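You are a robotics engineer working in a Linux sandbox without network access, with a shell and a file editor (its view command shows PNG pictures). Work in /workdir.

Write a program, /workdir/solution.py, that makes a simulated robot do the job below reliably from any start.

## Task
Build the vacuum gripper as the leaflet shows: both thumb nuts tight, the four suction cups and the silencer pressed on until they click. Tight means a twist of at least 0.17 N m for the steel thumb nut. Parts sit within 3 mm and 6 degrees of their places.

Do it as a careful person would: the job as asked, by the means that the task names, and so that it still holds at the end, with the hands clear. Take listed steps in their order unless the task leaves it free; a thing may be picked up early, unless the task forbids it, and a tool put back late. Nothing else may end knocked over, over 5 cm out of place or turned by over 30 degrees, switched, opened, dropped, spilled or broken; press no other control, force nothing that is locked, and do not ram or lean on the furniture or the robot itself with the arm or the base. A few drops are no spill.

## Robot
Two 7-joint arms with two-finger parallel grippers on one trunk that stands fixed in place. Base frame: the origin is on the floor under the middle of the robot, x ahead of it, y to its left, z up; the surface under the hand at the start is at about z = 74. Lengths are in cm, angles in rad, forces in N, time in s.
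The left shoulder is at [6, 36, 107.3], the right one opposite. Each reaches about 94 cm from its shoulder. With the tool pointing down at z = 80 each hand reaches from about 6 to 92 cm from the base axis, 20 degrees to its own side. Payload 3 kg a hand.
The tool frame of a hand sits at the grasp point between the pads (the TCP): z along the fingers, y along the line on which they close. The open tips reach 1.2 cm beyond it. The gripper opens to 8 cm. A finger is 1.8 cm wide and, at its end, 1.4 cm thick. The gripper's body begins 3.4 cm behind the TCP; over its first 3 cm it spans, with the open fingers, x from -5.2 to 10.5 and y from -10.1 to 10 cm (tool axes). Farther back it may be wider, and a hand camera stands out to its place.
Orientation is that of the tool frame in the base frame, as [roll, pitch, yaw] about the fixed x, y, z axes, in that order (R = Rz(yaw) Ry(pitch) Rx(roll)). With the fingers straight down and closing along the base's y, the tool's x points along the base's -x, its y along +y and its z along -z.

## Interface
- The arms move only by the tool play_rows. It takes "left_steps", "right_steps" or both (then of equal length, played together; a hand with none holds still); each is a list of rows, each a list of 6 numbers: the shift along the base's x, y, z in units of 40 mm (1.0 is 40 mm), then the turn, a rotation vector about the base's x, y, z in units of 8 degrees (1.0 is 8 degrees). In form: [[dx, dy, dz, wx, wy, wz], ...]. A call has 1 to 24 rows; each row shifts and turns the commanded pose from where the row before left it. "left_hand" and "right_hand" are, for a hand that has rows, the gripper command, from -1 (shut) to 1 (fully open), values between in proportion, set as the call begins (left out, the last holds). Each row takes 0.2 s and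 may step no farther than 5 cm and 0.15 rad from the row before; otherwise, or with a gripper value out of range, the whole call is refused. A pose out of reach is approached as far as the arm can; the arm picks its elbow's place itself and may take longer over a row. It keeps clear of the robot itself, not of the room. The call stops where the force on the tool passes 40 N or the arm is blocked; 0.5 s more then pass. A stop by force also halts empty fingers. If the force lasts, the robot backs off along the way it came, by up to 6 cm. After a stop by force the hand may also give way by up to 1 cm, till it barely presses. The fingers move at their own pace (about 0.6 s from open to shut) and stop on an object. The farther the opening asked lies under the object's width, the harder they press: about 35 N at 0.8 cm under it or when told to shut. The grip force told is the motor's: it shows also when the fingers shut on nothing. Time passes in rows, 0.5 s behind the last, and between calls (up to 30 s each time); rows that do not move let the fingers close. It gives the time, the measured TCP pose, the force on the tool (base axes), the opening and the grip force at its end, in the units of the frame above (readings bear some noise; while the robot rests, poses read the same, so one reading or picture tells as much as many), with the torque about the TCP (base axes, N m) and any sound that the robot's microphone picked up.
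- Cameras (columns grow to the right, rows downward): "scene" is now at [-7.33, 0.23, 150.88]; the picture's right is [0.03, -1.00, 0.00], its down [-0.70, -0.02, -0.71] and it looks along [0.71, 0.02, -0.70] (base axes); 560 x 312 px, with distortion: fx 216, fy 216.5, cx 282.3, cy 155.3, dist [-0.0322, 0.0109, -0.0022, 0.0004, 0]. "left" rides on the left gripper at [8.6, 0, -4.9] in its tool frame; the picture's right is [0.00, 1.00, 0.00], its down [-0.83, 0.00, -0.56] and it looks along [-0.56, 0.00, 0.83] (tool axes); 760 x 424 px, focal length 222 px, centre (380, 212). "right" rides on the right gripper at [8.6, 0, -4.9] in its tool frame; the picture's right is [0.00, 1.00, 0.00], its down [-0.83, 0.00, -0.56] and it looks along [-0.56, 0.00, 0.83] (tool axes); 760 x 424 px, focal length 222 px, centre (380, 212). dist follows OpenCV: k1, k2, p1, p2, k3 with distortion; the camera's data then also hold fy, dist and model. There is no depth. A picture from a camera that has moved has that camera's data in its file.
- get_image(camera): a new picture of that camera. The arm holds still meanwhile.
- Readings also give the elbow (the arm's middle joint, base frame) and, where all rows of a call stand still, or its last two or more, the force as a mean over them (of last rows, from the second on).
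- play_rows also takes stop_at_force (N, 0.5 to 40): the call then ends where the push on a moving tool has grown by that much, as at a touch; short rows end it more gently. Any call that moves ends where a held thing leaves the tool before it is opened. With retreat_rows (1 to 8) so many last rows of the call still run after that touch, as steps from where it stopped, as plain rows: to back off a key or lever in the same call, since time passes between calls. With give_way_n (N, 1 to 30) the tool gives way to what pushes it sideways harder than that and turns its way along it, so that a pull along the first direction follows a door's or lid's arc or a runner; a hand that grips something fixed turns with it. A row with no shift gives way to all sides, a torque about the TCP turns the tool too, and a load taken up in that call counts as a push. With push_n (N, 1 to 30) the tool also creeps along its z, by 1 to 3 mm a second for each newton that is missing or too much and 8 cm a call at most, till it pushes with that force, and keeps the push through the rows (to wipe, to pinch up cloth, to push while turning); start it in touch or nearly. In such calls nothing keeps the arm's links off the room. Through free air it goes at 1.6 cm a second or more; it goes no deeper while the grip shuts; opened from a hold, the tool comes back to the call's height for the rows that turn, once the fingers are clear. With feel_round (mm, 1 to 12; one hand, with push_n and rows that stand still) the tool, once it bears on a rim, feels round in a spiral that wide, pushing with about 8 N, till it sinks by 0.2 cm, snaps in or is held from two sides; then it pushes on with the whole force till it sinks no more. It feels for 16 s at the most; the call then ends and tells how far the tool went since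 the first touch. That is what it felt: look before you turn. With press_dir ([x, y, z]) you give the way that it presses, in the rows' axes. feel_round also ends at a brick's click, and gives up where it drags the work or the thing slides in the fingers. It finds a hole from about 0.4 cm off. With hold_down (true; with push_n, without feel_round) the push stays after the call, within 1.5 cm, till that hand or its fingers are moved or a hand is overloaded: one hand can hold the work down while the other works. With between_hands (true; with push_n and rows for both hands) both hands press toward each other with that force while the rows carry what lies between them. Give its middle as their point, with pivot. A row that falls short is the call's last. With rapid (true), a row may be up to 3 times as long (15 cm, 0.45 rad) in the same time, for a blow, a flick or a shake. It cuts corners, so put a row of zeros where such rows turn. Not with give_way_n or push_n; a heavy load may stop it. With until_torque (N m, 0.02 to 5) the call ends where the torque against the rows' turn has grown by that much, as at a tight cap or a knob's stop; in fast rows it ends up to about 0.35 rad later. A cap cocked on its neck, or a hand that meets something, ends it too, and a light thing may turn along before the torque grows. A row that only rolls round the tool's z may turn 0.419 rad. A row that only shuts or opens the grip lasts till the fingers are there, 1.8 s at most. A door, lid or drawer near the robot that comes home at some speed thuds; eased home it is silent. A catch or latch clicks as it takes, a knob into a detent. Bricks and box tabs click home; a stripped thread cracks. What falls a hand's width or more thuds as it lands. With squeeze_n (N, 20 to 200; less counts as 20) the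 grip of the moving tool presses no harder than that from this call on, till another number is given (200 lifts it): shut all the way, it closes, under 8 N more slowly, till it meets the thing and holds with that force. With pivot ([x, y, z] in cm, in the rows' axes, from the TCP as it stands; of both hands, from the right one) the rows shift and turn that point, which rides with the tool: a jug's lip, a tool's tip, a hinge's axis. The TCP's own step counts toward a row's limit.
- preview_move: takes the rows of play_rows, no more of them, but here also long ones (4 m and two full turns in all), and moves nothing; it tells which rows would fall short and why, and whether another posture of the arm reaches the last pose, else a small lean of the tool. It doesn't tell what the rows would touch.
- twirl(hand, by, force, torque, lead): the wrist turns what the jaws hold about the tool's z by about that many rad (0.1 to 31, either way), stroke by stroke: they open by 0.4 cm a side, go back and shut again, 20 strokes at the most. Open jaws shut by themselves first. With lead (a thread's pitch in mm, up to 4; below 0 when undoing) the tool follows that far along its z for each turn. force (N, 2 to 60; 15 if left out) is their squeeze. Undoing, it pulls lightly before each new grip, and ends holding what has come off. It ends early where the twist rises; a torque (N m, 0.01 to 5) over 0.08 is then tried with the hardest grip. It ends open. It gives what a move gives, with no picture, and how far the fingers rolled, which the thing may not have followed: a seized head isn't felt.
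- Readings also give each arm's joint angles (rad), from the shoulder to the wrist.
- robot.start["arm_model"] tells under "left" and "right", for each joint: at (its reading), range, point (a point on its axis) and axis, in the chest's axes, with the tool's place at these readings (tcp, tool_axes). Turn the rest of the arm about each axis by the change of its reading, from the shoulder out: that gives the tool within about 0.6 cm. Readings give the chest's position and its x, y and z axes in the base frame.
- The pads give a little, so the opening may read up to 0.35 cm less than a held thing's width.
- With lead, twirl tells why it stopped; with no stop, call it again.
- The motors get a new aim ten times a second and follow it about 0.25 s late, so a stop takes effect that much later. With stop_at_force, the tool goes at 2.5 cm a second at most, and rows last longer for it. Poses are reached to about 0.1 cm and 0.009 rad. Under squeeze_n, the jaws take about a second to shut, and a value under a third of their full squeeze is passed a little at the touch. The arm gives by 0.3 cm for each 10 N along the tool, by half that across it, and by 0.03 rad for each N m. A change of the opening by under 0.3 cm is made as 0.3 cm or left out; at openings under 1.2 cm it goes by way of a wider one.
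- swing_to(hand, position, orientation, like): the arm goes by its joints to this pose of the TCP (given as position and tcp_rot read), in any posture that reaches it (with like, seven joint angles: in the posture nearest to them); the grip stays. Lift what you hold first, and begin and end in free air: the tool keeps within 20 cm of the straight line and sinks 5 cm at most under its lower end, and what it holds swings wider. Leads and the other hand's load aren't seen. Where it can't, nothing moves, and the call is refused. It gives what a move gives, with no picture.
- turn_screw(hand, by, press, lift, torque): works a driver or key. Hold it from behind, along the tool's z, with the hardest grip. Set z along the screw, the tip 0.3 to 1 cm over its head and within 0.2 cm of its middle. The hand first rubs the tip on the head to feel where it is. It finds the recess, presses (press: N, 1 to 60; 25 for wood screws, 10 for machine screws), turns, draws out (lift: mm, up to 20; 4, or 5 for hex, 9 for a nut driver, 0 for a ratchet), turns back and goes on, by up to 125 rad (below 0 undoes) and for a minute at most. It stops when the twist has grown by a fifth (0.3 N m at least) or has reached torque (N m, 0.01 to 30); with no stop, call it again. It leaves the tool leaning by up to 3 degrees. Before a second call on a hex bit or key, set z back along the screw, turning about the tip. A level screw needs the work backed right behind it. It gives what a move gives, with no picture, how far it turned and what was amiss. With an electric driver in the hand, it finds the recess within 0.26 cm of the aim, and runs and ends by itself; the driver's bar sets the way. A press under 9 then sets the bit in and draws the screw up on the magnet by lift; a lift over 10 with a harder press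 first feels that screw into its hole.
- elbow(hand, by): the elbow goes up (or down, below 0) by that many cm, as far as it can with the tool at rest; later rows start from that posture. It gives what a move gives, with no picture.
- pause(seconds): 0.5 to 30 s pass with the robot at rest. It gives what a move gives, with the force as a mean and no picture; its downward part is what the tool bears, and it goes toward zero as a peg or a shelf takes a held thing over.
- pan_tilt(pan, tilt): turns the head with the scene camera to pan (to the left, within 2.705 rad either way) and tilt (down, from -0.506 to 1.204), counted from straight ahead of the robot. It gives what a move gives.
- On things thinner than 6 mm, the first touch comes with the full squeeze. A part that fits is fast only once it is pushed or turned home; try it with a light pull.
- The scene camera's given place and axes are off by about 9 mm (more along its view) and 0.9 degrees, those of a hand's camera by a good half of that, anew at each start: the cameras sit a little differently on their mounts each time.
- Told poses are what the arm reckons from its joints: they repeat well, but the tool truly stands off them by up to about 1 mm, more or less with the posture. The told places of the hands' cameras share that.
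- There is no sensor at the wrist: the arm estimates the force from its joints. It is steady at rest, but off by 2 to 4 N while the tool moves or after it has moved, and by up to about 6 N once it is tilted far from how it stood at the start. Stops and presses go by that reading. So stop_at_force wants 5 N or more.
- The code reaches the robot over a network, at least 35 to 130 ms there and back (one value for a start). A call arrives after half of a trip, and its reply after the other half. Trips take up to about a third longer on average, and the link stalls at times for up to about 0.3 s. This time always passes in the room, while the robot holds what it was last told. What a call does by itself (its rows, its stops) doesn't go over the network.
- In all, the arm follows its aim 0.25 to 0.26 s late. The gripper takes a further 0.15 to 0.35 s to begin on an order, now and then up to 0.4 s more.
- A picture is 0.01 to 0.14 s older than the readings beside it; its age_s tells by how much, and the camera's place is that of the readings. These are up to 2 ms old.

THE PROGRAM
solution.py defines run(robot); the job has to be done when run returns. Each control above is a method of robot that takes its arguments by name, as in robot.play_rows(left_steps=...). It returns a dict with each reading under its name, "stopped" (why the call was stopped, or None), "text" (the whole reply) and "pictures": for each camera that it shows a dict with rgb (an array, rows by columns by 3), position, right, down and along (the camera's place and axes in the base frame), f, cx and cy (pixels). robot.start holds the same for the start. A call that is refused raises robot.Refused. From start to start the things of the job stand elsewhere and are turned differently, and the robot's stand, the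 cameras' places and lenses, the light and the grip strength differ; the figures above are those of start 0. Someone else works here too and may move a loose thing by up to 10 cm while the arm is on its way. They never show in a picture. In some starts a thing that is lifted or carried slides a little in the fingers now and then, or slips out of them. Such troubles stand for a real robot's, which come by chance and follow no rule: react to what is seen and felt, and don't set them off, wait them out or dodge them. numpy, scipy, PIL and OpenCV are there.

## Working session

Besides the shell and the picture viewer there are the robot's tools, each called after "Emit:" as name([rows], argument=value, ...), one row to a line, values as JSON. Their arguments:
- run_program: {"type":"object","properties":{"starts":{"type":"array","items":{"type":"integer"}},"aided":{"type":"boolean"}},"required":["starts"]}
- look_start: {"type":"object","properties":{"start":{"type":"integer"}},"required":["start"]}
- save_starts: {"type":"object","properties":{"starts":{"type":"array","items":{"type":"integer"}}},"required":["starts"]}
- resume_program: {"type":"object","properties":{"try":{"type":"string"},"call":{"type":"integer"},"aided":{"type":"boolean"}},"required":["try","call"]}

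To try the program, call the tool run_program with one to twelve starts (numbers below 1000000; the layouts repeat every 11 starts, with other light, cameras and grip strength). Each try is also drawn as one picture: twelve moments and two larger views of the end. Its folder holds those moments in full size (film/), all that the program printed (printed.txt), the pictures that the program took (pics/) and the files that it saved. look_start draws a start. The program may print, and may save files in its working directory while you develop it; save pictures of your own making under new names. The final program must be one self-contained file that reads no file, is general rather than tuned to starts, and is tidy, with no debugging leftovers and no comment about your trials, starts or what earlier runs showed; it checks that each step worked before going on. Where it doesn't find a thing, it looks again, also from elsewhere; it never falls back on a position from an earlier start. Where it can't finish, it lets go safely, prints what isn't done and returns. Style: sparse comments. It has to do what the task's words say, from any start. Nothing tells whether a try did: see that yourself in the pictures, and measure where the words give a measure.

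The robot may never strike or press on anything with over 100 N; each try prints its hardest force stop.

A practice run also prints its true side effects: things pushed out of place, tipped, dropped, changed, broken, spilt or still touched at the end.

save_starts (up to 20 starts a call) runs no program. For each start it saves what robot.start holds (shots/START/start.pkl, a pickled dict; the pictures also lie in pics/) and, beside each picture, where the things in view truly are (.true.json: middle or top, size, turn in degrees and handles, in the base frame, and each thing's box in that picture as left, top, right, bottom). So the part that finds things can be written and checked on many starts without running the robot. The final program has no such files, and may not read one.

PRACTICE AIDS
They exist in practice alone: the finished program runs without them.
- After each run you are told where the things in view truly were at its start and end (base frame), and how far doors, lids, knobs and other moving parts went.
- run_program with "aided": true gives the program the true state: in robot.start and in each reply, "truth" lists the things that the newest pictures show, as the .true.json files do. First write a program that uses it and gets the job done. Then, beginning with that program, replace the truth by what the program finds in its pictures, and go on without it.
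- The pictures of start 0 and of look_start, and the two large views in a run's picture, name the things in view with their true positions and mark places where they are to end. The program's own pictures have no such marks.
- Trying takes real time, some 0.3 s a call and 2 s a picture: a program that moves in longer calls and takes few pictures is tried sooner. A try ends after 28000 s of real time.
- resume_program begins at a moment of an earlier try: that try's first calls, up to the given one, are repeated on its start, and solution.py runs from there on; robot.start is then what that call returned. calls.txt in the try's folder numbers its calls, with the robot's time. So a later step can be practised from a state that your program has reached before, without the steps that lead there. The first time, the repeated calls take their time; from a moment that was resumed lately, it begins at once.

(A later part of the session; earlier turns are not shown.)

```bash
cd /workdir; ls dev runs | head -100
```

```text
dev:
P0.pkl
aim.py
ba0.py
base.py
build.py
c1.py
calls.py
d1.py
d10.py
d11.py
d12.py
d13.py
d14.py
d2.py
d3.py
d4.py
d5.py
d6.py
d7.py
d8.py
d9.py
e_drag.py
e_elbow.py
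e_hand.py
e_meet.py
ed.py
exp.py
fit0.pkl
fit0.py
fit1.pkl
fit10.pkl
fit2.pkl
fit3.pkl
fit4.pkl
fit5.pkl
fit6.pkl
fit7.pkl
fit8.pkl
fit9.pkl
hooks.py
lib.py
m0.npy
map0.pkl
map1.pkl
map10.pkl
map2.pkl
map3.pkl
map4.pkl
map5.pkl
map6.pkl
map7.pkl
map8.pkl
map9.pkl
mock.py
mont.py
nuts.py
o1.txt
o2.txt
p1_motion.py
p2_shapes.py
p3_vision.py
p4_find.py
p5_plan.py
p6_job.py
plot.py
rays.pkl
t1.py
t10.py
t11.py
t12.py
t13.py
t14.py
t15.py
t2.py
t3.py
t4.py
t5.py
t6.py
t7.py
t8.py
t9.py
tr.sh
truth.py
v1.py
v2.py
vw.py
x_drop.py
x_flip.py
x_nut.py
x_survey.py

runs:
002_start0
003_start0
004_start0
005_start0
006_start0
007_start0
008_start1
```

```bash
cd /workdir; cp -r dev dev_bak8; cd dev; cat tr.sh; bash tr.sh 026_start31 200 | head -150
```

```text
#!/bin/bash
# condensed trace
grep -v "  opening\|  sight" /workdir/runs/$1/trace.txt | sed 's/^\[\([0-9]*\) /[\1,/; s/ \[ *-*0\. *-*0\. *-1\. *\]$//' | cut -c1-${2:-150} | awk '/stroke/{printf "%s/%s ", $4,$6; next} /press/{if($0~/snap/) print; next} {print}'
[18,v12 t13] survey [ 83.55 -11.54] 178.37 0.82 lacking {} bar[64.6, -17.9]:0.95 bar[64.1, 1.3]:0.96 ste[63.6, -8.2]:0.93 ste[66.0, -2.5]:0.90 ste[82.9, 10.7]:0.91 ste[70.8, -24.2]:0.86 nut[71.3, -20.
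[18,v12 t13] haul [-10  -2   0] ['bar', 'nut', 'cup']
[21,v13 t49] take bar right [ 64.63 -17.89  74.5 ] seen 0.91 [ 0.03  0.02 -0.  ]
[26,v13 t60] set down None [ 0.04 -0.01  0.03] [1.1, 1.1, 0.0] [68.76  8.44 75.47]
[27,v13 t61] haul [-10  -2   0] ['nut', 'cup']
[29,v14 t66] take nut right [ 71.3  -20.04  74.7 ] seen 0.92 [ 0.02  0.06 -0.  ]
[34,v14 t76] set down None [-0.08  0.01  0.  ] [-1.0, 2.4, 1.9] [ 62.35 -25.15  75.51]
[35,v14 t78] haul [-10  -2   0] ['cup']
[37,v15 t83] take cup right [ 70.15 -10.93  75.1 ] seen 0.85 [-0.02  0.03  0.  ]
[42,v15 t93] set down None [0.04 0.   0.  ] [-0.2, 1.6, 0.9] [ 68.82 -43.62  75.49]
[43,v15 t94] haul [-10  -2   0] []
[45,v16 t101] take manifold right [ 81.7  -11.46  76.2 ] seen 0.83 [-0.04  0.02 -0.  ] [ 0.2   0.   -0.98]
[46,v16 t103] TROUBLE the right hand did not get there (stopped in row 3 (right hand): the force on the tool changed by as much as was asked; the commanded pose now lies on the row's line, as far alon
[77,v36 t160] survey [ 83.55 -11.55] 178.38 0.82 lacking {'cup': 1} bar[68.8, 8.4]:0.97 bar[64.1, 1.3]:0.94 ste[63.6, -8.2]:0.95 ste[83.0, 10.7]:0.93 ste[66.0, -2.5]:0.89 ste[70.8, -24.2]:0.86 nut[75.
[77,v36 t160] haul [-10  -2   0] []
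[80,v37 t196] take manifold right [ 81.8  -11.53  76.2 ] seen 0.81 [ 0.05 -0.03 -0.  ] [ 0.2   0.   -0.98]
[83,v37 t202] TROUBLE the fingers did not close on the manifold
[102,v49 t219] survey [ 83.56 -11.52] 177.93 0.8 lacking {} bar[68.8, 8.4]:0.96 bar[64.1, 1.3]:0.91 ste[63.6, -8.2]:0.95 ste[83.0, 10.7]:0.89 ste[65.9, -2.5]:0.84 ste[70.8, -24.2]:0.87 nut[75.1, -27.7
[105,v50 t256] take cup right [ 83.42 -14.42  79.  ] seen 0.36 [ 0.36 -0.36  0.  ] [ 0.18  0.09 -0.98]
[110,v50 t266] set down None [-0.02 -0.03 -0.09] [1.9, -0.4, 0.3] [ 63.25 -14.61  76.52]
[130,v62 t285] survey [ 83.53 -11.52] 177.92 0.75 lacking {} bar[68.8, 8.5]:0.92 bar[64.1, 1.3]:0.86 ste[63.7, -8.2]:0.96 ste[82.9, 10.7]:0.91 ste[66.0, -2.4]:0.85 ste[70.8, -24.2]:0.86 nut[62.3, -25.
[130,v62 t285] haul [-10  -2   0] []
[133,v63 t321] take manifold right [ 81.73 -11.47  76.2 ] seen 0.96 [ 0.   -0.01 -0.  ] [ 0.19 -0.05 -0.98]
[156,v75 t349] survey [ 73.9  -13.58] 176.82 0.84 lacking {} bar[68.8, 8.5]:0.93 bar[64.1, 1.3]:0.87 ste[63.6, -8.2]:0.93 ste[83.0, 10.7]:0.91 ste[66.0, -2.4]:0.85 ste[70.8, -24.2]:0.85 nut[75.1, -27.
[159,v76 t378] take stem right [63.67 -8.22 76.15] seen 0.84 [ 0.03 -0.01 -0.  ]
[166,v78 t389]   insert None [-0.01 -0.02 -0.02] [1.6, 0.2, -1.6]
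[169,v79 t391]   sits True True 0.92 0.81 spin -0.0
[171,v80 t395] take stem right [ 70.82 -24.2   76.15] seen 0.88 [ 0.05  0.04 -0.  ]
[178,v82 t406]   insert None [ 0.05 -0.04  0.02] [0.9, 0.8, -0.4]
[181,v83 t409]   sits True True 0.91 0.72 spin 0.0
[183,v84 t412] take stem right [65.96 -2.44 76.15] seen 0.69 [ 0.01  0.   -0.  ]
[192,v86 t426]   insert None [ 0.03  0.01 -0.04] [0.9, 1.1, -1.4]
[195,v87 t428]   sits True True 0.9 0.57 spin -0.0
[198,v88 t437] take stem left [83.04 10.7  76.15] seen 0.91 [ 0.09  0.03 -0.  ] [ 0.17 -0.11 -0.98]
[203,v88 t447] set down None [0.02 0.03 0.01] [0.4, 0.2, 3.4] [77.22 11.25 76.58]
[206,v89 t450] take stem left [77.21 11.19 76.15] seen 0.89 [-0.02 -0.04 -0.  ]
[215,v91 t465]   insert None [ 0.01  0.02 -0.02] [-2.1, -0.7, -0.9]
[218,v92 t467]   sits True True 0.88 0.72 spin 0.0
[221,v93 t477] take bar right [68.75  8.43 74.5 ] seen 0.94 [-0.04 -0.03 -0.  ]
[228,v95 t492]   insert None [ 0.01 -0.05 -0.02] [3.3, 0.3, 0.4]
[231,v96 t494]   sits True True 0.69 0.94 [-0.03 -0.06 -0.15] spin -0.0
[233,v97 t498] take bar right [64.15  1.24 74.5 ] seen 0.96 [ 0.02 -0.09 -0.  ]
[240,v99 t516]   insert None [ 0.01 -0.   -0.03] [0.2, 0.2, -0.4]
[243,v100 t518]   sits True True 0.7 0.92 [ 0.02 -0.02 -0.13] spin 0.0
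[245,v101 t524] take nut right [ 62.28 -25.22  74.7 ] seen 0.92 [ 0.03  0.03 -0.  ]
[254,v103 t544]   insert None [-0.03  0.08 -0.01] [-0.3, 0.2, 2.0]
0.83/0.0 1.66/0.0 2.5/0.0 3.33/0.0 4.16/0.0 4.99/0.0 5.82/0.0 5.98/0.0 [287,v103 t631]   felt twist -0.02 [ 0.28  0.06 -0.    0.27  0.29]
6.06/0.27 [290,v103 t637]   pulled up 0.43 [0.2, -0.2, 2.4] 78.49
[294,v103 t643]   pulled up 0.23 [0.8, -1.8, 2.3] 78.38
[298,v104 t646]   sits True True 0.7 0.81 [-0.02  0.01 -0.01] spin -0.0
[300,v105 t659] take nut right [ 75.09 -27.75  74.7 ] seen 0.92 [-0.   -0.03 -0.  ]
[307,v107 t676]   insert STOP [0.01 0.03 0.02] [-0.2, 1.4, 1.1]
0.83/0.0 1.66/0.0 2.49/0.0 3.33/0.0 4.16/0.0 4.99/0.0 5.82/0.0 5.98/0.0 [344,v107 t765]   felt twist -0.12 [0.19 0.19 0.16 0.02 0.09 0.08 0.32 0.41 0.43]
6.11/0.32 [347,v107 t772]   pulled up 0.34 [2.0, -1.0, 1.7] 78.44
[351,v107 t779]   pulled up 0.38 [0.6, -1.4, 3.4] 78.41
[355,v108 t782]   sits True True 0.82 0.82 [ 0.02  0.04 -0.03] spin -0.03
[357,v109 t786] take cup right [ 62.93 -39.44  75.1 ] seen 0.85 [-0.02 -0.07  0.  ]
[366,v111 t802]   insert None [ 0.01  0.03 -0.  ] [1.9, 0.3, 0.8]
[370,v111 t807]   text heard: snap
[370,v111 t807]   press 1.6 [ 68.95 -16.04  79.93] [-3.9 -1.  25.6] heard: snap None
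[374,v112 t811]   sits True True 0.84 1.0 spin -0.0
[376,v113 t814] take cup right [ 61.39 -34.73  75.1 ] seen 0.83 [ 0.05 -0.02  0.  ]
[384,v115 t832]   insert None [-0.   -0.05  0.03] [0.2, 1.4, -0.6]
[387,v115 t836]   text heard: snap
[387,v115 t836]   press 1.2 [ 77.98 -16.84  79.9 ] [-2.8 -0.2 17.6] heard: snap None
[391,v116 t839]   sits True True 0.78 1.0 spin 0.0
[393,v117 t844] take cup right [ 62.61 -15.41  74.96] seen 0.86 [ 0.07 -0.02  0.  ] [ 0.2   0.03 -0.98]
[398,v117 t854] set down None [-0.03  0.03  0.06] [2.1, 0.6, 0.4] [71.42  1.27 75.62]
[402,v118 t864] take cup left [71.85  1.34 74.96] seen 0.84 [-0.13  0.08 -0.  ]
[408,v118 t873] hand over [ 0.   -0.63 -0.78] [-0.    0.63 -0.78] [1. 0. 0.] [66.  0. 95.]
[420,v119 t895] set down STOP [ 0.05 -0.03  0.46] [0.9, 1.4, 1.1] [72.   1.2 76.4]
[423,v120 t899] take cup right [71.92  1.15 75.1 ] seen 0.87 [-0.13 -0.02 -0.  ]
[432,v122 t920]   insert None [ 0.03  0.02 -0.04] [0.3, 1.3, 2.8]
[437,v122 t927]   text heard: snap
[437,v122 t927]   press 2.0 [ 78.58 -11.05  79.84] [-3.6 -0.4 28.1] heard: snap None
[441,v123 t931]   sits True True 0.74 1.0 spin 0.0
[443,v124 t936] take cup right [ 86.24 -21.74  75.1 ] seen 0.87 [ 0.01 -0.01  0.  ] [ 0.2  -0.02 -0.98]
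[448,v124 t948] set down None [0.02 0.04 0.11] [1.0, -1.7, 4.5] [71.89  1.24 75.62]
[451,v125 t952] take cup right [72.02  1.21 75.1 ] seen 0.81 [-0.   -0.03  0.  ]
[460,v127 t971]   insert None [-0.    0.01 -0.02] [-0.5, 0.1, 1.1]
[463,v127 t975]   text heard: snap
[463,v127 t975]   press 1.2 [ 69.37 -10.29  79.89] [-2.9 -1.9 18.8] heard: snap None
[467,v128 t978]   sits True True 0.85 1.0 spin 0.0
[469,v129 t983] take silencer right [ 80.89 -52.6   74.75] seen 0.59 [0.02 0.06 0.  ]
[475,v129 t994] hand over [ 0.    0.71 -0.71] [ 0.   -0.71 -0.71] [-1.  0. -0.] [66.  0. 95.]
[492,v132 t1029]   insert STOP [-0.01  0.07  0.39] [-0.2, -0.1, 0.8]
[493,v132 t1030]   leant [0.   0.06 0.39] [-2.7, 4.1, 6.1]
[494,v132 t1047]   felt [-0.12  0.05  0.03] [6.6, 2.4, 8.6] 
[496,v132 t1049]   insert None [-0.16  0.05  0.03] [7.4, 1.0, 4.1]
[500,v132 t1054]   text heard: snap
[500,v132 t1054]   press 1.6 [ 65.27 -12.92  77.79] [ 0.2  5.  24.7] heard: snap None
[504,v133 t1058]   sits True True 0.72 1.0 spin -0.0
[523,v145 t1078] survey [ 73.45 -13.56] 175.48 0.83 lacking {} 
```

```bash
cd /workdir/dev; cat p6_job.py
```

```text
# ---------------------------------------------------------------- the job

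# Tool place (for the left hand), yaw and pitch of each picture; the second round is for what the first misses.
SURVEYS = [[((62, 17, 96), 0, 0), ((66, 19, 93), 0, 0.4), ((69, 24, 93), 1.5, 0), ((70, 20, 92), 0, -0.3),
            ((76, 19, 93), -1.5, 0), ((76, 18, 93), -3.0, -0.15)],
           [((72, 44, 94), -1.5, 0), ((68, 46, 94), 0.5, 0.2), ((60, 42, 92), 0.3, -0.3), ((60, 16, 90), -1.5, -0.1)]]
DEPTH = {"stem": 0.8, "bar": 3.5, "nut": 1.6, "cup": 0.9, "silencer": 1.2}
LEAD = 0.1
TIGHT = 0.19
NUT_GRIP = 1.7
IN_HAND = (0.2, 0.1, 0.06, 0.005, 0.03, 0.01)
HANDED = (0.15, 0.1, 0.15, 0.005, 0.02, 0.01)


class Job:
    def __init__(self, robot):
        self.bot, self.bench = Bot(robot), Bench()
        self.plan = Planner(self.bot, self.bench)
        self.aside = np.zeros(3)
        self.setbacks = (Trouble, robot.Refused, LookupError, ValueError, cv2.error)

    # ---- moving about

    def go(self, arm, *goals, **options):
        stop = arm.move(*goals, **options)
        self.check_hold(arm)
        miss = np.linalg.norm(arm.pose[:3, 3] - goals[-1][:3, 3])
        if stop or miss > 0.8:
            raise Trouble(f"the {arm.side} hand did not get there ({stop or 'out of reach'})")

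    def check_hold(self, arm):
        if arm.held and arm.read("opening") < 0.4 * arm.held.width:
            kind, arm.held, self.bench.carried = arm.held.thing.kind, None, None
            raise Trouble(f"the {kind} slipped out of the fingers")

    def above(self, arm, T):
        """The pose over T at which the hand and its load clear everything on the bench."""
        low = min(apply(T, corners(hand_boxes(arm.width)))[:, 2].min(), arm.wrist(T)[0][2] - WRIST)
        if arm.held:
            low = min(low, apply(T @ arm.held.hold, arm.held.thing.shape.cloud)[:, 2].min())
        tallest = max([t.cloud[:, 2].max() for t in self.bench.pieces()] if self.bench.manifold else [TABLE + 7])
        return shifted(T, Z * max(max(tallest + 1.4, TABLE + 6.2) - low, 0))

    @staticmethod
    def drawn_in(arm, T):
        """The pose near T at which the hand has room to turn."""
        out = (T[:3, 3] - arm.shoulder) * [1, 1, 0]
        return shifted(T, -unit(out) * max(np.linalg.norm(out) - 79, 0))

    def travel(self, arm, goal, width=None, settle=2):
        self.park(self.bot.other(arm))
        if arm.twisted:
            self.park(arm)
        here, there = self.above(arm, arm.pose), self.above(arm, goal)
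        self.go(arm, here, self.drawn_in(arm, here), self.drawn_in(arm, there), there, width=width, settle=settle)

    def park(self, arm):
        if not arm.parked:
            here = self.above(arm, arm.pose)
            if arm.move(here, self.drawn_in(arm, here), arm.rest):
                raise Trouble(f"the {arm.side} hand was stopped on its way back")
        if arm.twisted or not arm.parked:
            say(self.bot, "swing", arm.side, arm.pose[:3, 3], np.array(arm.read("joint angles")))  #dbg
            arm.swing_to(arm.rest)
        self.check_hold(arm)

    def survey(self):
        bot, views = self.bot, []
        for arm in bot.arms:
            if arm.pose[2, 3] < TABLE + 16 or arm.pose[1, 3] * arm.out < 15 or arm.twisted:
                self.park(arm)
        for stations in SURVEYS:
            for place, yaw, pitch in stations:
                goals = {arm: tool((place + self.aside) * [1, arm.out, 1], yaw * arm.out, pitch) for arm in bot.arms}
                if bot.play({arm: arm.route(goal, settle=2) for arm, goal in goals.items()}):
                    raise Trouble("a hand was stopped on its way to look")
                views += [arm.look() for arm in bot.arms]
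            for arm in bot.arms:
                self.check_hold(arm)
            if self.bench.update(views):
                break
        else:
            self.aside = self.plan.random.uniform((-5, 0, 0), (0, 6, 2))
        show(self)  #dbg
        if self.bench.manifold is None:
            raise Trouble("the manifold was not found")

    # ---- taking and leaving

    def take(self, grasp, slot=None):
        """Looks at a thing from above, lowers the open fingers round it and shuts them."""
        arm, thing = grasp.arm, grasp.thing
        self.travel(arm, grasp.T, grasp.opening)
        before = thing.T
        refit([arm.look()], thing, self.bench.loose if thing.slots else self.bench.pieces(slot))
        say(self.bot, "take", thing.kind, arm.side, thing.middle, "seen", thing.support, thing.T[:3, 3] - before[:3, 3], grasp.T[:3, 2])  #dbg
        if thing.support < (0.3 if thing.astray else 0.5):
            raise Trouble(f"the {thing.kind} is not where it was")
        goal, self.bench.untouched = thing.T @ inv(grasp.hold), False
        self.go(arm, at_height(goal, arm.pose[2, 3]), goal, stop_at_force=10)
        actual = inv(arm.pose) @ thing.T
        self.shut(grasp)
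        grasp.hold[[0, 2], 3] = actual[[0, 2], 3]

    def shut(self, grasp):
        opening = grasp.arm.grip(0)
        say(self.bot, "  opening", opening, grasp.arm.read("ft_force"))  #dbg
        if grasp.thing.astray and opening > 0.35:
            grasp.width = opening
        if not 0.45 * grasp.width < opening < grasp.width + 0.4:
            grasp.arm.grip(max(grasp.opening, opening + 0.8))
            raise Trouble(f"the fingers did not close on the {grasp.thing.kind}")

    def pick(self, grasp):
        self.take(grasp)
        self.bench.loose.remove(grasp.thing)
        grasp.arm.held, self.bench.carried = grasp, grasp.thing

    def set_down(self, arm, setting=None):
        grasp, thing = arm.held, arm.held.thing
        setting = setting or self.plan.spot(grasp)
        if setting is None:
            raise Trouble(f"there is no free place for the {thing.kind}")
        goal = setting.thing.T @ inv(grasp.hold)
        self.travel(arm, goal, settle=0)
        self.go(arm, shifted(goal, 2.5 * Z))
        stop = arm.move(shifted(goal, -0.03 * Z), step=0.4, stop_at_force=7)
        self.check_hold(arm)
        say(self.bot, "set down", stop and "STOP", arm.pose[:3, 3] - goal[:3, 3], arm.read("ft_force"), goal[:3, 3])  #dbg
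        if arm.pose[2, 3] > goal[2, 3] + 1.0 and not (grasp.balked or thing.astray):
            grasp.balked = True
            raise Trouble(f"the {thing.kind} did not get down to the table")
        thing.T = shifted(setting.thing.T, (arm.pose - goal)[:3, 3] * [1, 1, 0])
        arm.held = self.bench.carried = None
        self.bench.loose.append(thing)
        arm.grip(grasp.opening + 1.2 * thing.astray)
        if thing.astray or grasp.balked:
            self.survey()

    def relay(self, things, avoid=np.zeros((0, 3))):
        """Moves the first of the things that can be moved to a better place."""
        for thing in things:
            if thing.moves < 3 and (found := self.plan.relay(thing, avoid)):
                thing.moves += 1
                self.pick(found[0])
                self.set_down(found[0].arm, found[1])
                return True
        return False

    def hand_over(self, grasp):
        """Passes a part that lay or stood on its head to the other hand, which then holds it upright."""
        giver, taker, thing = grasp.arm, self.bot.other(grasp.arm), grasp.thing
        here = self.drawn_in(giver, at_height(giver.pose, 93))
        self.go(giver, at_height(giver.pose, 93), here)
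        for A, B in self.plan.meetings(grasp)[:12]:
            if self.bot.can_play(giver, giver.route(A)):
                self.go(giver, A, settle=1)
                if self.bot.can_play(taker, taker.route(backed(B, 9), B)):
                    break
        else:
            raise Trouble(f"the hands cannot meet to turn the {thing.kind} up")
        say(self.bot, "hand over", A[:3, 2], B[:3, 2], A[:3, 1], A[:3, 3])  #dbg
        second = Grasp(taker, giver.pose @ inv(A) @ B, GRIPS[thing.kind][1], thing=thing)
        second.hold = inv(B) @ A @ grasp.hold
        self.go(taker, backed(second.T, 9), backed(second.T, 4), width=second.opening + 0.6, settle=1)
        try:
            taker.look()  #dbg
            self.go(taker, second.T, stop_at_force=8)
            self.check_hold(giver)
            taker.trim(second.T)
            self.shut(second)
            giver.held, taker.held, thing.T = None, second, np.eye(4)
            giver.grip(grasp.opening + 0.6)
        finally:
            empty = giver if taker.held else taker
            empty.move(backed(empty.pose, 9))
            self.park(empty)
        self.check_hold(taker)

    def haul(self, cornered=()):
        """Pulls the manifold to a better place, once its way is clear."""
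        found = self.plan.haul(cornered)
        if not found:
            raise Trouble("the manifold cannot be brought to a place to work in")
        grasp, shift, swept, blocking = found
        say(self.bot, "haul", shift, [t.kind for t in blocking])  #dbg
        if blocking:
            if not self.relay(blocking, swept):
                raise Trouble("the manifold's way cannot be cleared")
            return
        self.take(grasp)
        try:
            self.go(grasp.arm, shifted(grasp.arm.pose, shift), stop_at_force=20)
        finally:
            grasp.arm.grip(grasp.opening)
        self.survey()

    # ---- mounting

    def sight(self, arm, slot):
        """The tool pose that seats the held part, from one picture of both it and the manifold."""
        bench, grasp, view = self.bench, arm.held, arm.look()
        shape = squashed(arm.read("opening")) if slot.kind == "cup" else None
        part = Thing(slot.kind, view.hand @ grasp.hold, shape)
        if shape:
            part.T = part.T @ pose(rot(Z * (heading(grasp.hold[1]) - np.pi / 2)))
        refit([view], bench.manifold, bench.loose + [part])
        if bench.manifold.support < 0.45:
            raise Trouble("the manifold is not where it was")
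        kept = part.at(part.T)
        fit([view], {kept: np.zeros(6)}, bench.things(), reaches=(2,))
        spread = HANDED if slot.kind == "silencer" else IN_HAND
        fit([view], {part: spread}, bench.things(), reaches=(8, 6, 4, 3, 2, 2), axes=view.hand[:3, :3])
        d = inv(view.hand) @ part.T  #dbg
        say(self.bot, "  sight", bench.manifold.support, kept.support, part.support, "in hand", d[:3, 3] - grasp.hold[:3, 3], rotvec(d[:3, :3] @ grasp.hold[:3, :3].T))  #dbg
        held, seat = kept.T, bench.seat(slot)
        if part.support > max(kept.support, 0.45):
            slid = np.linalg.norm(part.middle - kept.middle) > 0.25
            held = part.T if slid else shifted(part.T, (kept.middle - part.middle) / 2)
        if slot.kind != "bar":
            seat = pose(rot(swing(held[:3, 2], Z)) @ held[:3, :3], seat[:3, 3])
        elif seat[:3, 0] @ held[:3, 0] < 0:
            seat = seat @ pose(rot(Z * np.pi))
        return seat @ inv(held) @ view.hand

    def insert(self, arm, goal):
        """Lowers the held part to the goal, feeling for the hole if it lands on a rim."""
        reaches = [2, 4]
        for _ in range(6):
            arm.move(at_height(arm.pose, goal[2, 3] - 0.04), step=0.3, stop_at_force=7)
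            height = arm.pose[2, 3]
            say(self.bot, "  insert", self.bot.reading['stopped'] and "STOP", arm.pose[:3, 3] - goal[:3, 3], arm.read("ft_force"))  #dbg
            if height > goal[2, 3] + 0.3:
                arm.shift(-0.4 * Z, step=0.2)
                say(self.bot, "  leant", arm.pose[:3, 3] - goal[:3, 3], arm.read("ft_force"))  #dbg
            self.check_hold(arm)
            if arm.pose[2, 3] < goal[2, 3] + 0.35:
                return True
            if arm.pose[2, 3] > height - 0.25:
                if not reaches:
                    break
                arm.move(wait=3, push_n=8, feel_round=reaches.pop(0))
                say(self.bot, "  felt", arm.pose[:3, 3] - goal[:3, 3], arm.read("ft_force"), self.bot.reading["text"].split("clock")[0])  #dbg
                arm.shift(0.3 * Z)
        return False

    def mount(self, arm):
        seating = self.plan.seating(arm.held, self.bench.next_slots())
        if seating is None:
            return self.set_down(arm)
        setting, slot = seating
        self.travel(arm, setting.T)
        goal = self.sight(arm, slot)
        hover = shifted(goal, Z * (DEPTH[slot.kind] + 0.6))
        self.go(arm, at_height(goal, arm.pose[2, 3]), hover, step=2, settle=2)
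        goal = self.sight(arm, slot)
        arm.trim(at_height(goal, arm.pose[2, 3]))
        self.bot.sounds = ""
        if not self.insert(arm, shifted(goal, Z * CATCH[slot.kind])):
            arm.move(at_height(arm.pose, hover[2, 3]), step=0.5)
            raise Trouble(f"the {slot.kind} did not go in")
        grasp, slot.filled, slot.proud = arm.held, True, CATCH[slot.kind]
        arm.held = self.bench.carried = None
        self.fasten(grasp, slot)

    def refasten(self, slot):
        part, points = slot.part(self.bench.manifold), self.bench.obstacles(slot)
        grasp = next(self.plan.grasps(part, self.plan.servers(slot), points=points), None)
        if grasp is None:
            raise Trouble(f"the {slot.kind} cannot be gripped where it sits")
        self.take(grasp, slot)
        self.bot.sounds = ""
        if slot.kind == "bar":
            self.insert(grasp.arm, shifted(grasp.arm.pose, -slot.proud * Z))
        self.fasten(grasp, slot)

    def fasten(self, grasp, slot):
        """Makes the gripped part fast, lets go and looks whether it sits."""
        arm, bench = grasp.arm, self.bench
        try:
            if slot.kind == "nut":
                slot.fast = self.tighten(grasp, slot)
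            else:
                slot.fast = slot.kind in ("stem", "bar") or self.press(arm)
        finally:
            arm.grip(grasp.opening)
        slot.proud *= not slot.fast
        there = shifted(bench.manifold.T, ((arm.pose @ grasp.hold)[:3, 3] - bench.seat(slot)[:3, 3]) * [1, 1, 0])
        angles = np.r_[0, -0.07, 0.07, -0.07 * np.arange(2, 24)] if slot.kind == "nut" else (0, -0.05, 0.05)
        self.go(arm, self.above(arm, arm.pose), settle=1)
        view = arm.look()
        refit([view], bench.manifold, bench.loose, starts=[turned(there, Z * a, arm.pose[:3, 3]) for a in angles])
        if bench.manifold.support < 0.45:
            raise Trouble("the manifold has shifted")
        bench.inspect([view], slot)
        say(self.bot, "  sits", slot.filled, slot.fast, *self.bench.seen, "spin", heading((bench.manifold.T @ inv(there))[:, 0]))  #dbg
        if not slot.fast:
            raise Trouble(f"the {slot.kind} does not sit as it should")

    def press(self, arm):
        """Pushes harder and harder, giving way sideways, till the part clicks."""
        force, sunk, stop = np.zeros(3), 0.0, None
        while "snap" not in self.bot.sounds and not stop and sunk < 3.6:
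            step = 0.4 if force[2] < 24 else 0.25
            stop = arm.shift(0.015 * force * [1, 1, 0] - step * Z, step=0.15)
            force, sunk = np.array(arm.read("ft_force")), sunk + step
            say(self.bot, "  press", sunk, arm.pose[:3, 3], force, self.bot.sounds, stop)  #dbg
        arm.shift(Z * max(0.06 * force[2], 0.01), step=0.4)
        return "snap" in self.bot.sounds

    def tighten(self, grasp, slot):
        """Runs a nut down in long strokes, turns it on in small steps till it holds the twist, and pulls it up."""
        arm, slot.proud = grasp.arm, max(slot.proud, 0)
        centre = at_height(arm.pose, self.bench.seat(slot)[2, 3] + NUT_GRIP)[:3, 3]
        free, idle = slot.proud - (0.0 if slot.proud == CATCH["nut"] else LEAD), []

        def regrip(angle):
            arm.grip(grasp.opening)
            idle.append(arm.read("ft_torque")[2])
            start = tool(centre + max(slot.proud, 0) * Z, heading(-arm.pose[:, 0]))
            start = turned(start, Z * max(min(angle + 1.5, arm.stroke) - arm.stroke_left(start), 0), centre)
            self.go(arm, start)
            idle.append(arm.read("ft_torque")[2])
            return arm.stroke_left(start)

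        for _ in range(24):
            angle = np.clip(2 * np.pi * free / LEAD - 0.15, 0, arm.stroke)
            before = regrip(angle)
            felt = self.turn_nut(grasp, angle, np.mean(idle[-12:]))
            sunk = LEAD * (before - arm.stroke_left(arm.pose)) / (2 * np.pi)
            slot.proud, free = slot.proud - sunk, free - sunk
            say(self.bot, "  stroke", 6 - slot.proud / LEAD, "twist", felt, arm.read("ft_force"))  #dbg
            if felt > TIGHT or slot.proud < -LEAD:
                break
        for _ in range(2 * (felt > TIGHT)):
            regrip(0)
            arm.twist(0.45, 0.3, step=0.1)
            say(self.bot, "  pulled up", arm.read("ft_torque")[2] - np.mean(idle[-12:]), arm.read("ft_force"), arm.pose[2, 3])  #dbg
            arm.shift(0.2 * Z)
        print(f"Thumb nut: {'tight' if felt > TIGHT else 'not tight'}, it held a twist of {felt:.2f} N m")
        return felt > TIGHT

    def turn_nut(self, grasp, free, idle):
        """Turns by the free angle or, near the seat, step by step; returns the twist that the nut held."""
        arm, felt = grasp.arm, []
        stop = arm.twist(free, 0.08) if free > 0.3 else arm.twist(0.1, 0.3)
        while free <= 0.3 and not stop and len(felt) < 14 and sum(t > TIGHT + 0.03 for t in felt) < 3:
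            stop = arm.move(turned(arm.pose, -0.08 * Z, arm.pose[:3, 3]), settle=2)
            felt.append(arm.read("ft_torque")[2] - idle)
        if stop or arm.read("opening") < 0.8 * grasp.width:
            raise Trouble("the fingers lost the nut")
        if felt:
            arm.shift(0.3 * Z)
        if felt: say(self.bot, "  felt twist", idle, np.array(felt))  #dbg
        return sorted(felt)[-3] if felt else 0.0

    # ---- the order of the work

    def step(self):
        """Does the next thing that brings the gripper nearer to being built."""
        bench, plan, slots = self.bench, self.plan, self.bench.next_slots()
        for arm in self.bot.arms:
            if arm.held:
                ready = arm.held.thing.kind == slots[0].kind == "silencer" and arm.held.thing.upright
                return self.mount(arm) if ready else self.set_down(arm)
        if self.relay([thing for thing in bench.loose if thing.astray]):
            return None
        if not all(plan.servers(slot) for slot in bench.slots if not slot.fast):
            return self.haul()
        for slot in slots:
            if slot.filled:
                return self.refasten(slot)
        if not any(slot.filled for slot in bench.slots) and self.relay(filter(plan.walled_in, bench.loose)):
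            return None
        parts = [thing for thing in bench.loose if thing.kind == slots[0].kind]
        strays = [thing for thing in bench.loose if bench.manifold.distance(thing.cloud).min() < 0.2]
        if self.relay([thing for thing in strays if thing not in parts]):
            return None
        parts = [thing for thing in strays if thing in parts] or parts
        if not parts:
            raise Trouble(f"no {slots[0].kind} was found")
        if grasp := plan.direct(parts, slots):
            self.pick(grasp)
            return self.mount(grasp.arm)
        for part in [part for part in parts if part.toppled and not part.astray]:
            if grasp := next(plan.grasps(part, plan.takers(part), by_end=True), None):
                self.pick(grasp)
                return self.hand_over(grasp)
        return self.free(parts)

    def free(self, parts):
        """Brings one of the parts to where it can be taken properly, or makes room round it."""
        bench = self.bench
        near = [t for t in bench.loose if t not in parts and min(p.distance(t.cloud).min() for p in parts) < 9]
        if self.relay(parts + near):
            return
        for part in parts:
            part.astray = True
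        if self.relay(parts):
            return
        cornered = [part for part in parts
                    if part.cloud[:, 2].min() < TABLE + 0.5 and bench.manifold.distance(part.cloud).min() < 3]
        if not cornered:
            raise Trouble(f"no way was found to take a {parts[0].kind}")
        self.haul(cornered[:1])

    def work(self):
        """Builds till a last look over the bench finds every part in its place."""
        self.survey()
        for _ in range(80):
            if not self.bench.next_slots():
                return
            self.step()
            if not self.bench.next_slots():
                self.survey()
        raise Trouble("the work is getting nowhere")

    def let_go(self, arm):
        with contextlib.suppress(*self.setbacks):
            if self.bench.manifold:
                self.set_down(arm)
        if arm.held:
            arm.move(at_height(arm.pose, TABLE + TIP), step=0.5, stop_at_force=7)
            arm.grip(arm.held.opening)
            arm.held = None

    def finish(self):
        """Leaves nothing in the hands and takes them clear."""
        for arm in sorted(self.bot.arms, key=lambda a: a.held is None):
            try:
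                if arm.held:
                    self.let_go(arm)
                self.park(arm)
            except self.setbacks as trouble:
                print(f"The {arm.side} hand could not be taken clear:", trouble)


def run(robot):
    job = Job(robot)
    for _ in range(12):
        try:
            job.work()
            break
        except job.setbacks as trouble:
            print("Looking again:", trouble)
            say(job.bot, "TROUBLE", trouble)  #dbg
            job.plan.variety += 0.15
    job.finish()
    for slot in job.bench.slots:
        if not slot.fast:
            print(f"Not done: a {slot.kind} is not {'fast' if slot.filled else 'mounted'}")
```

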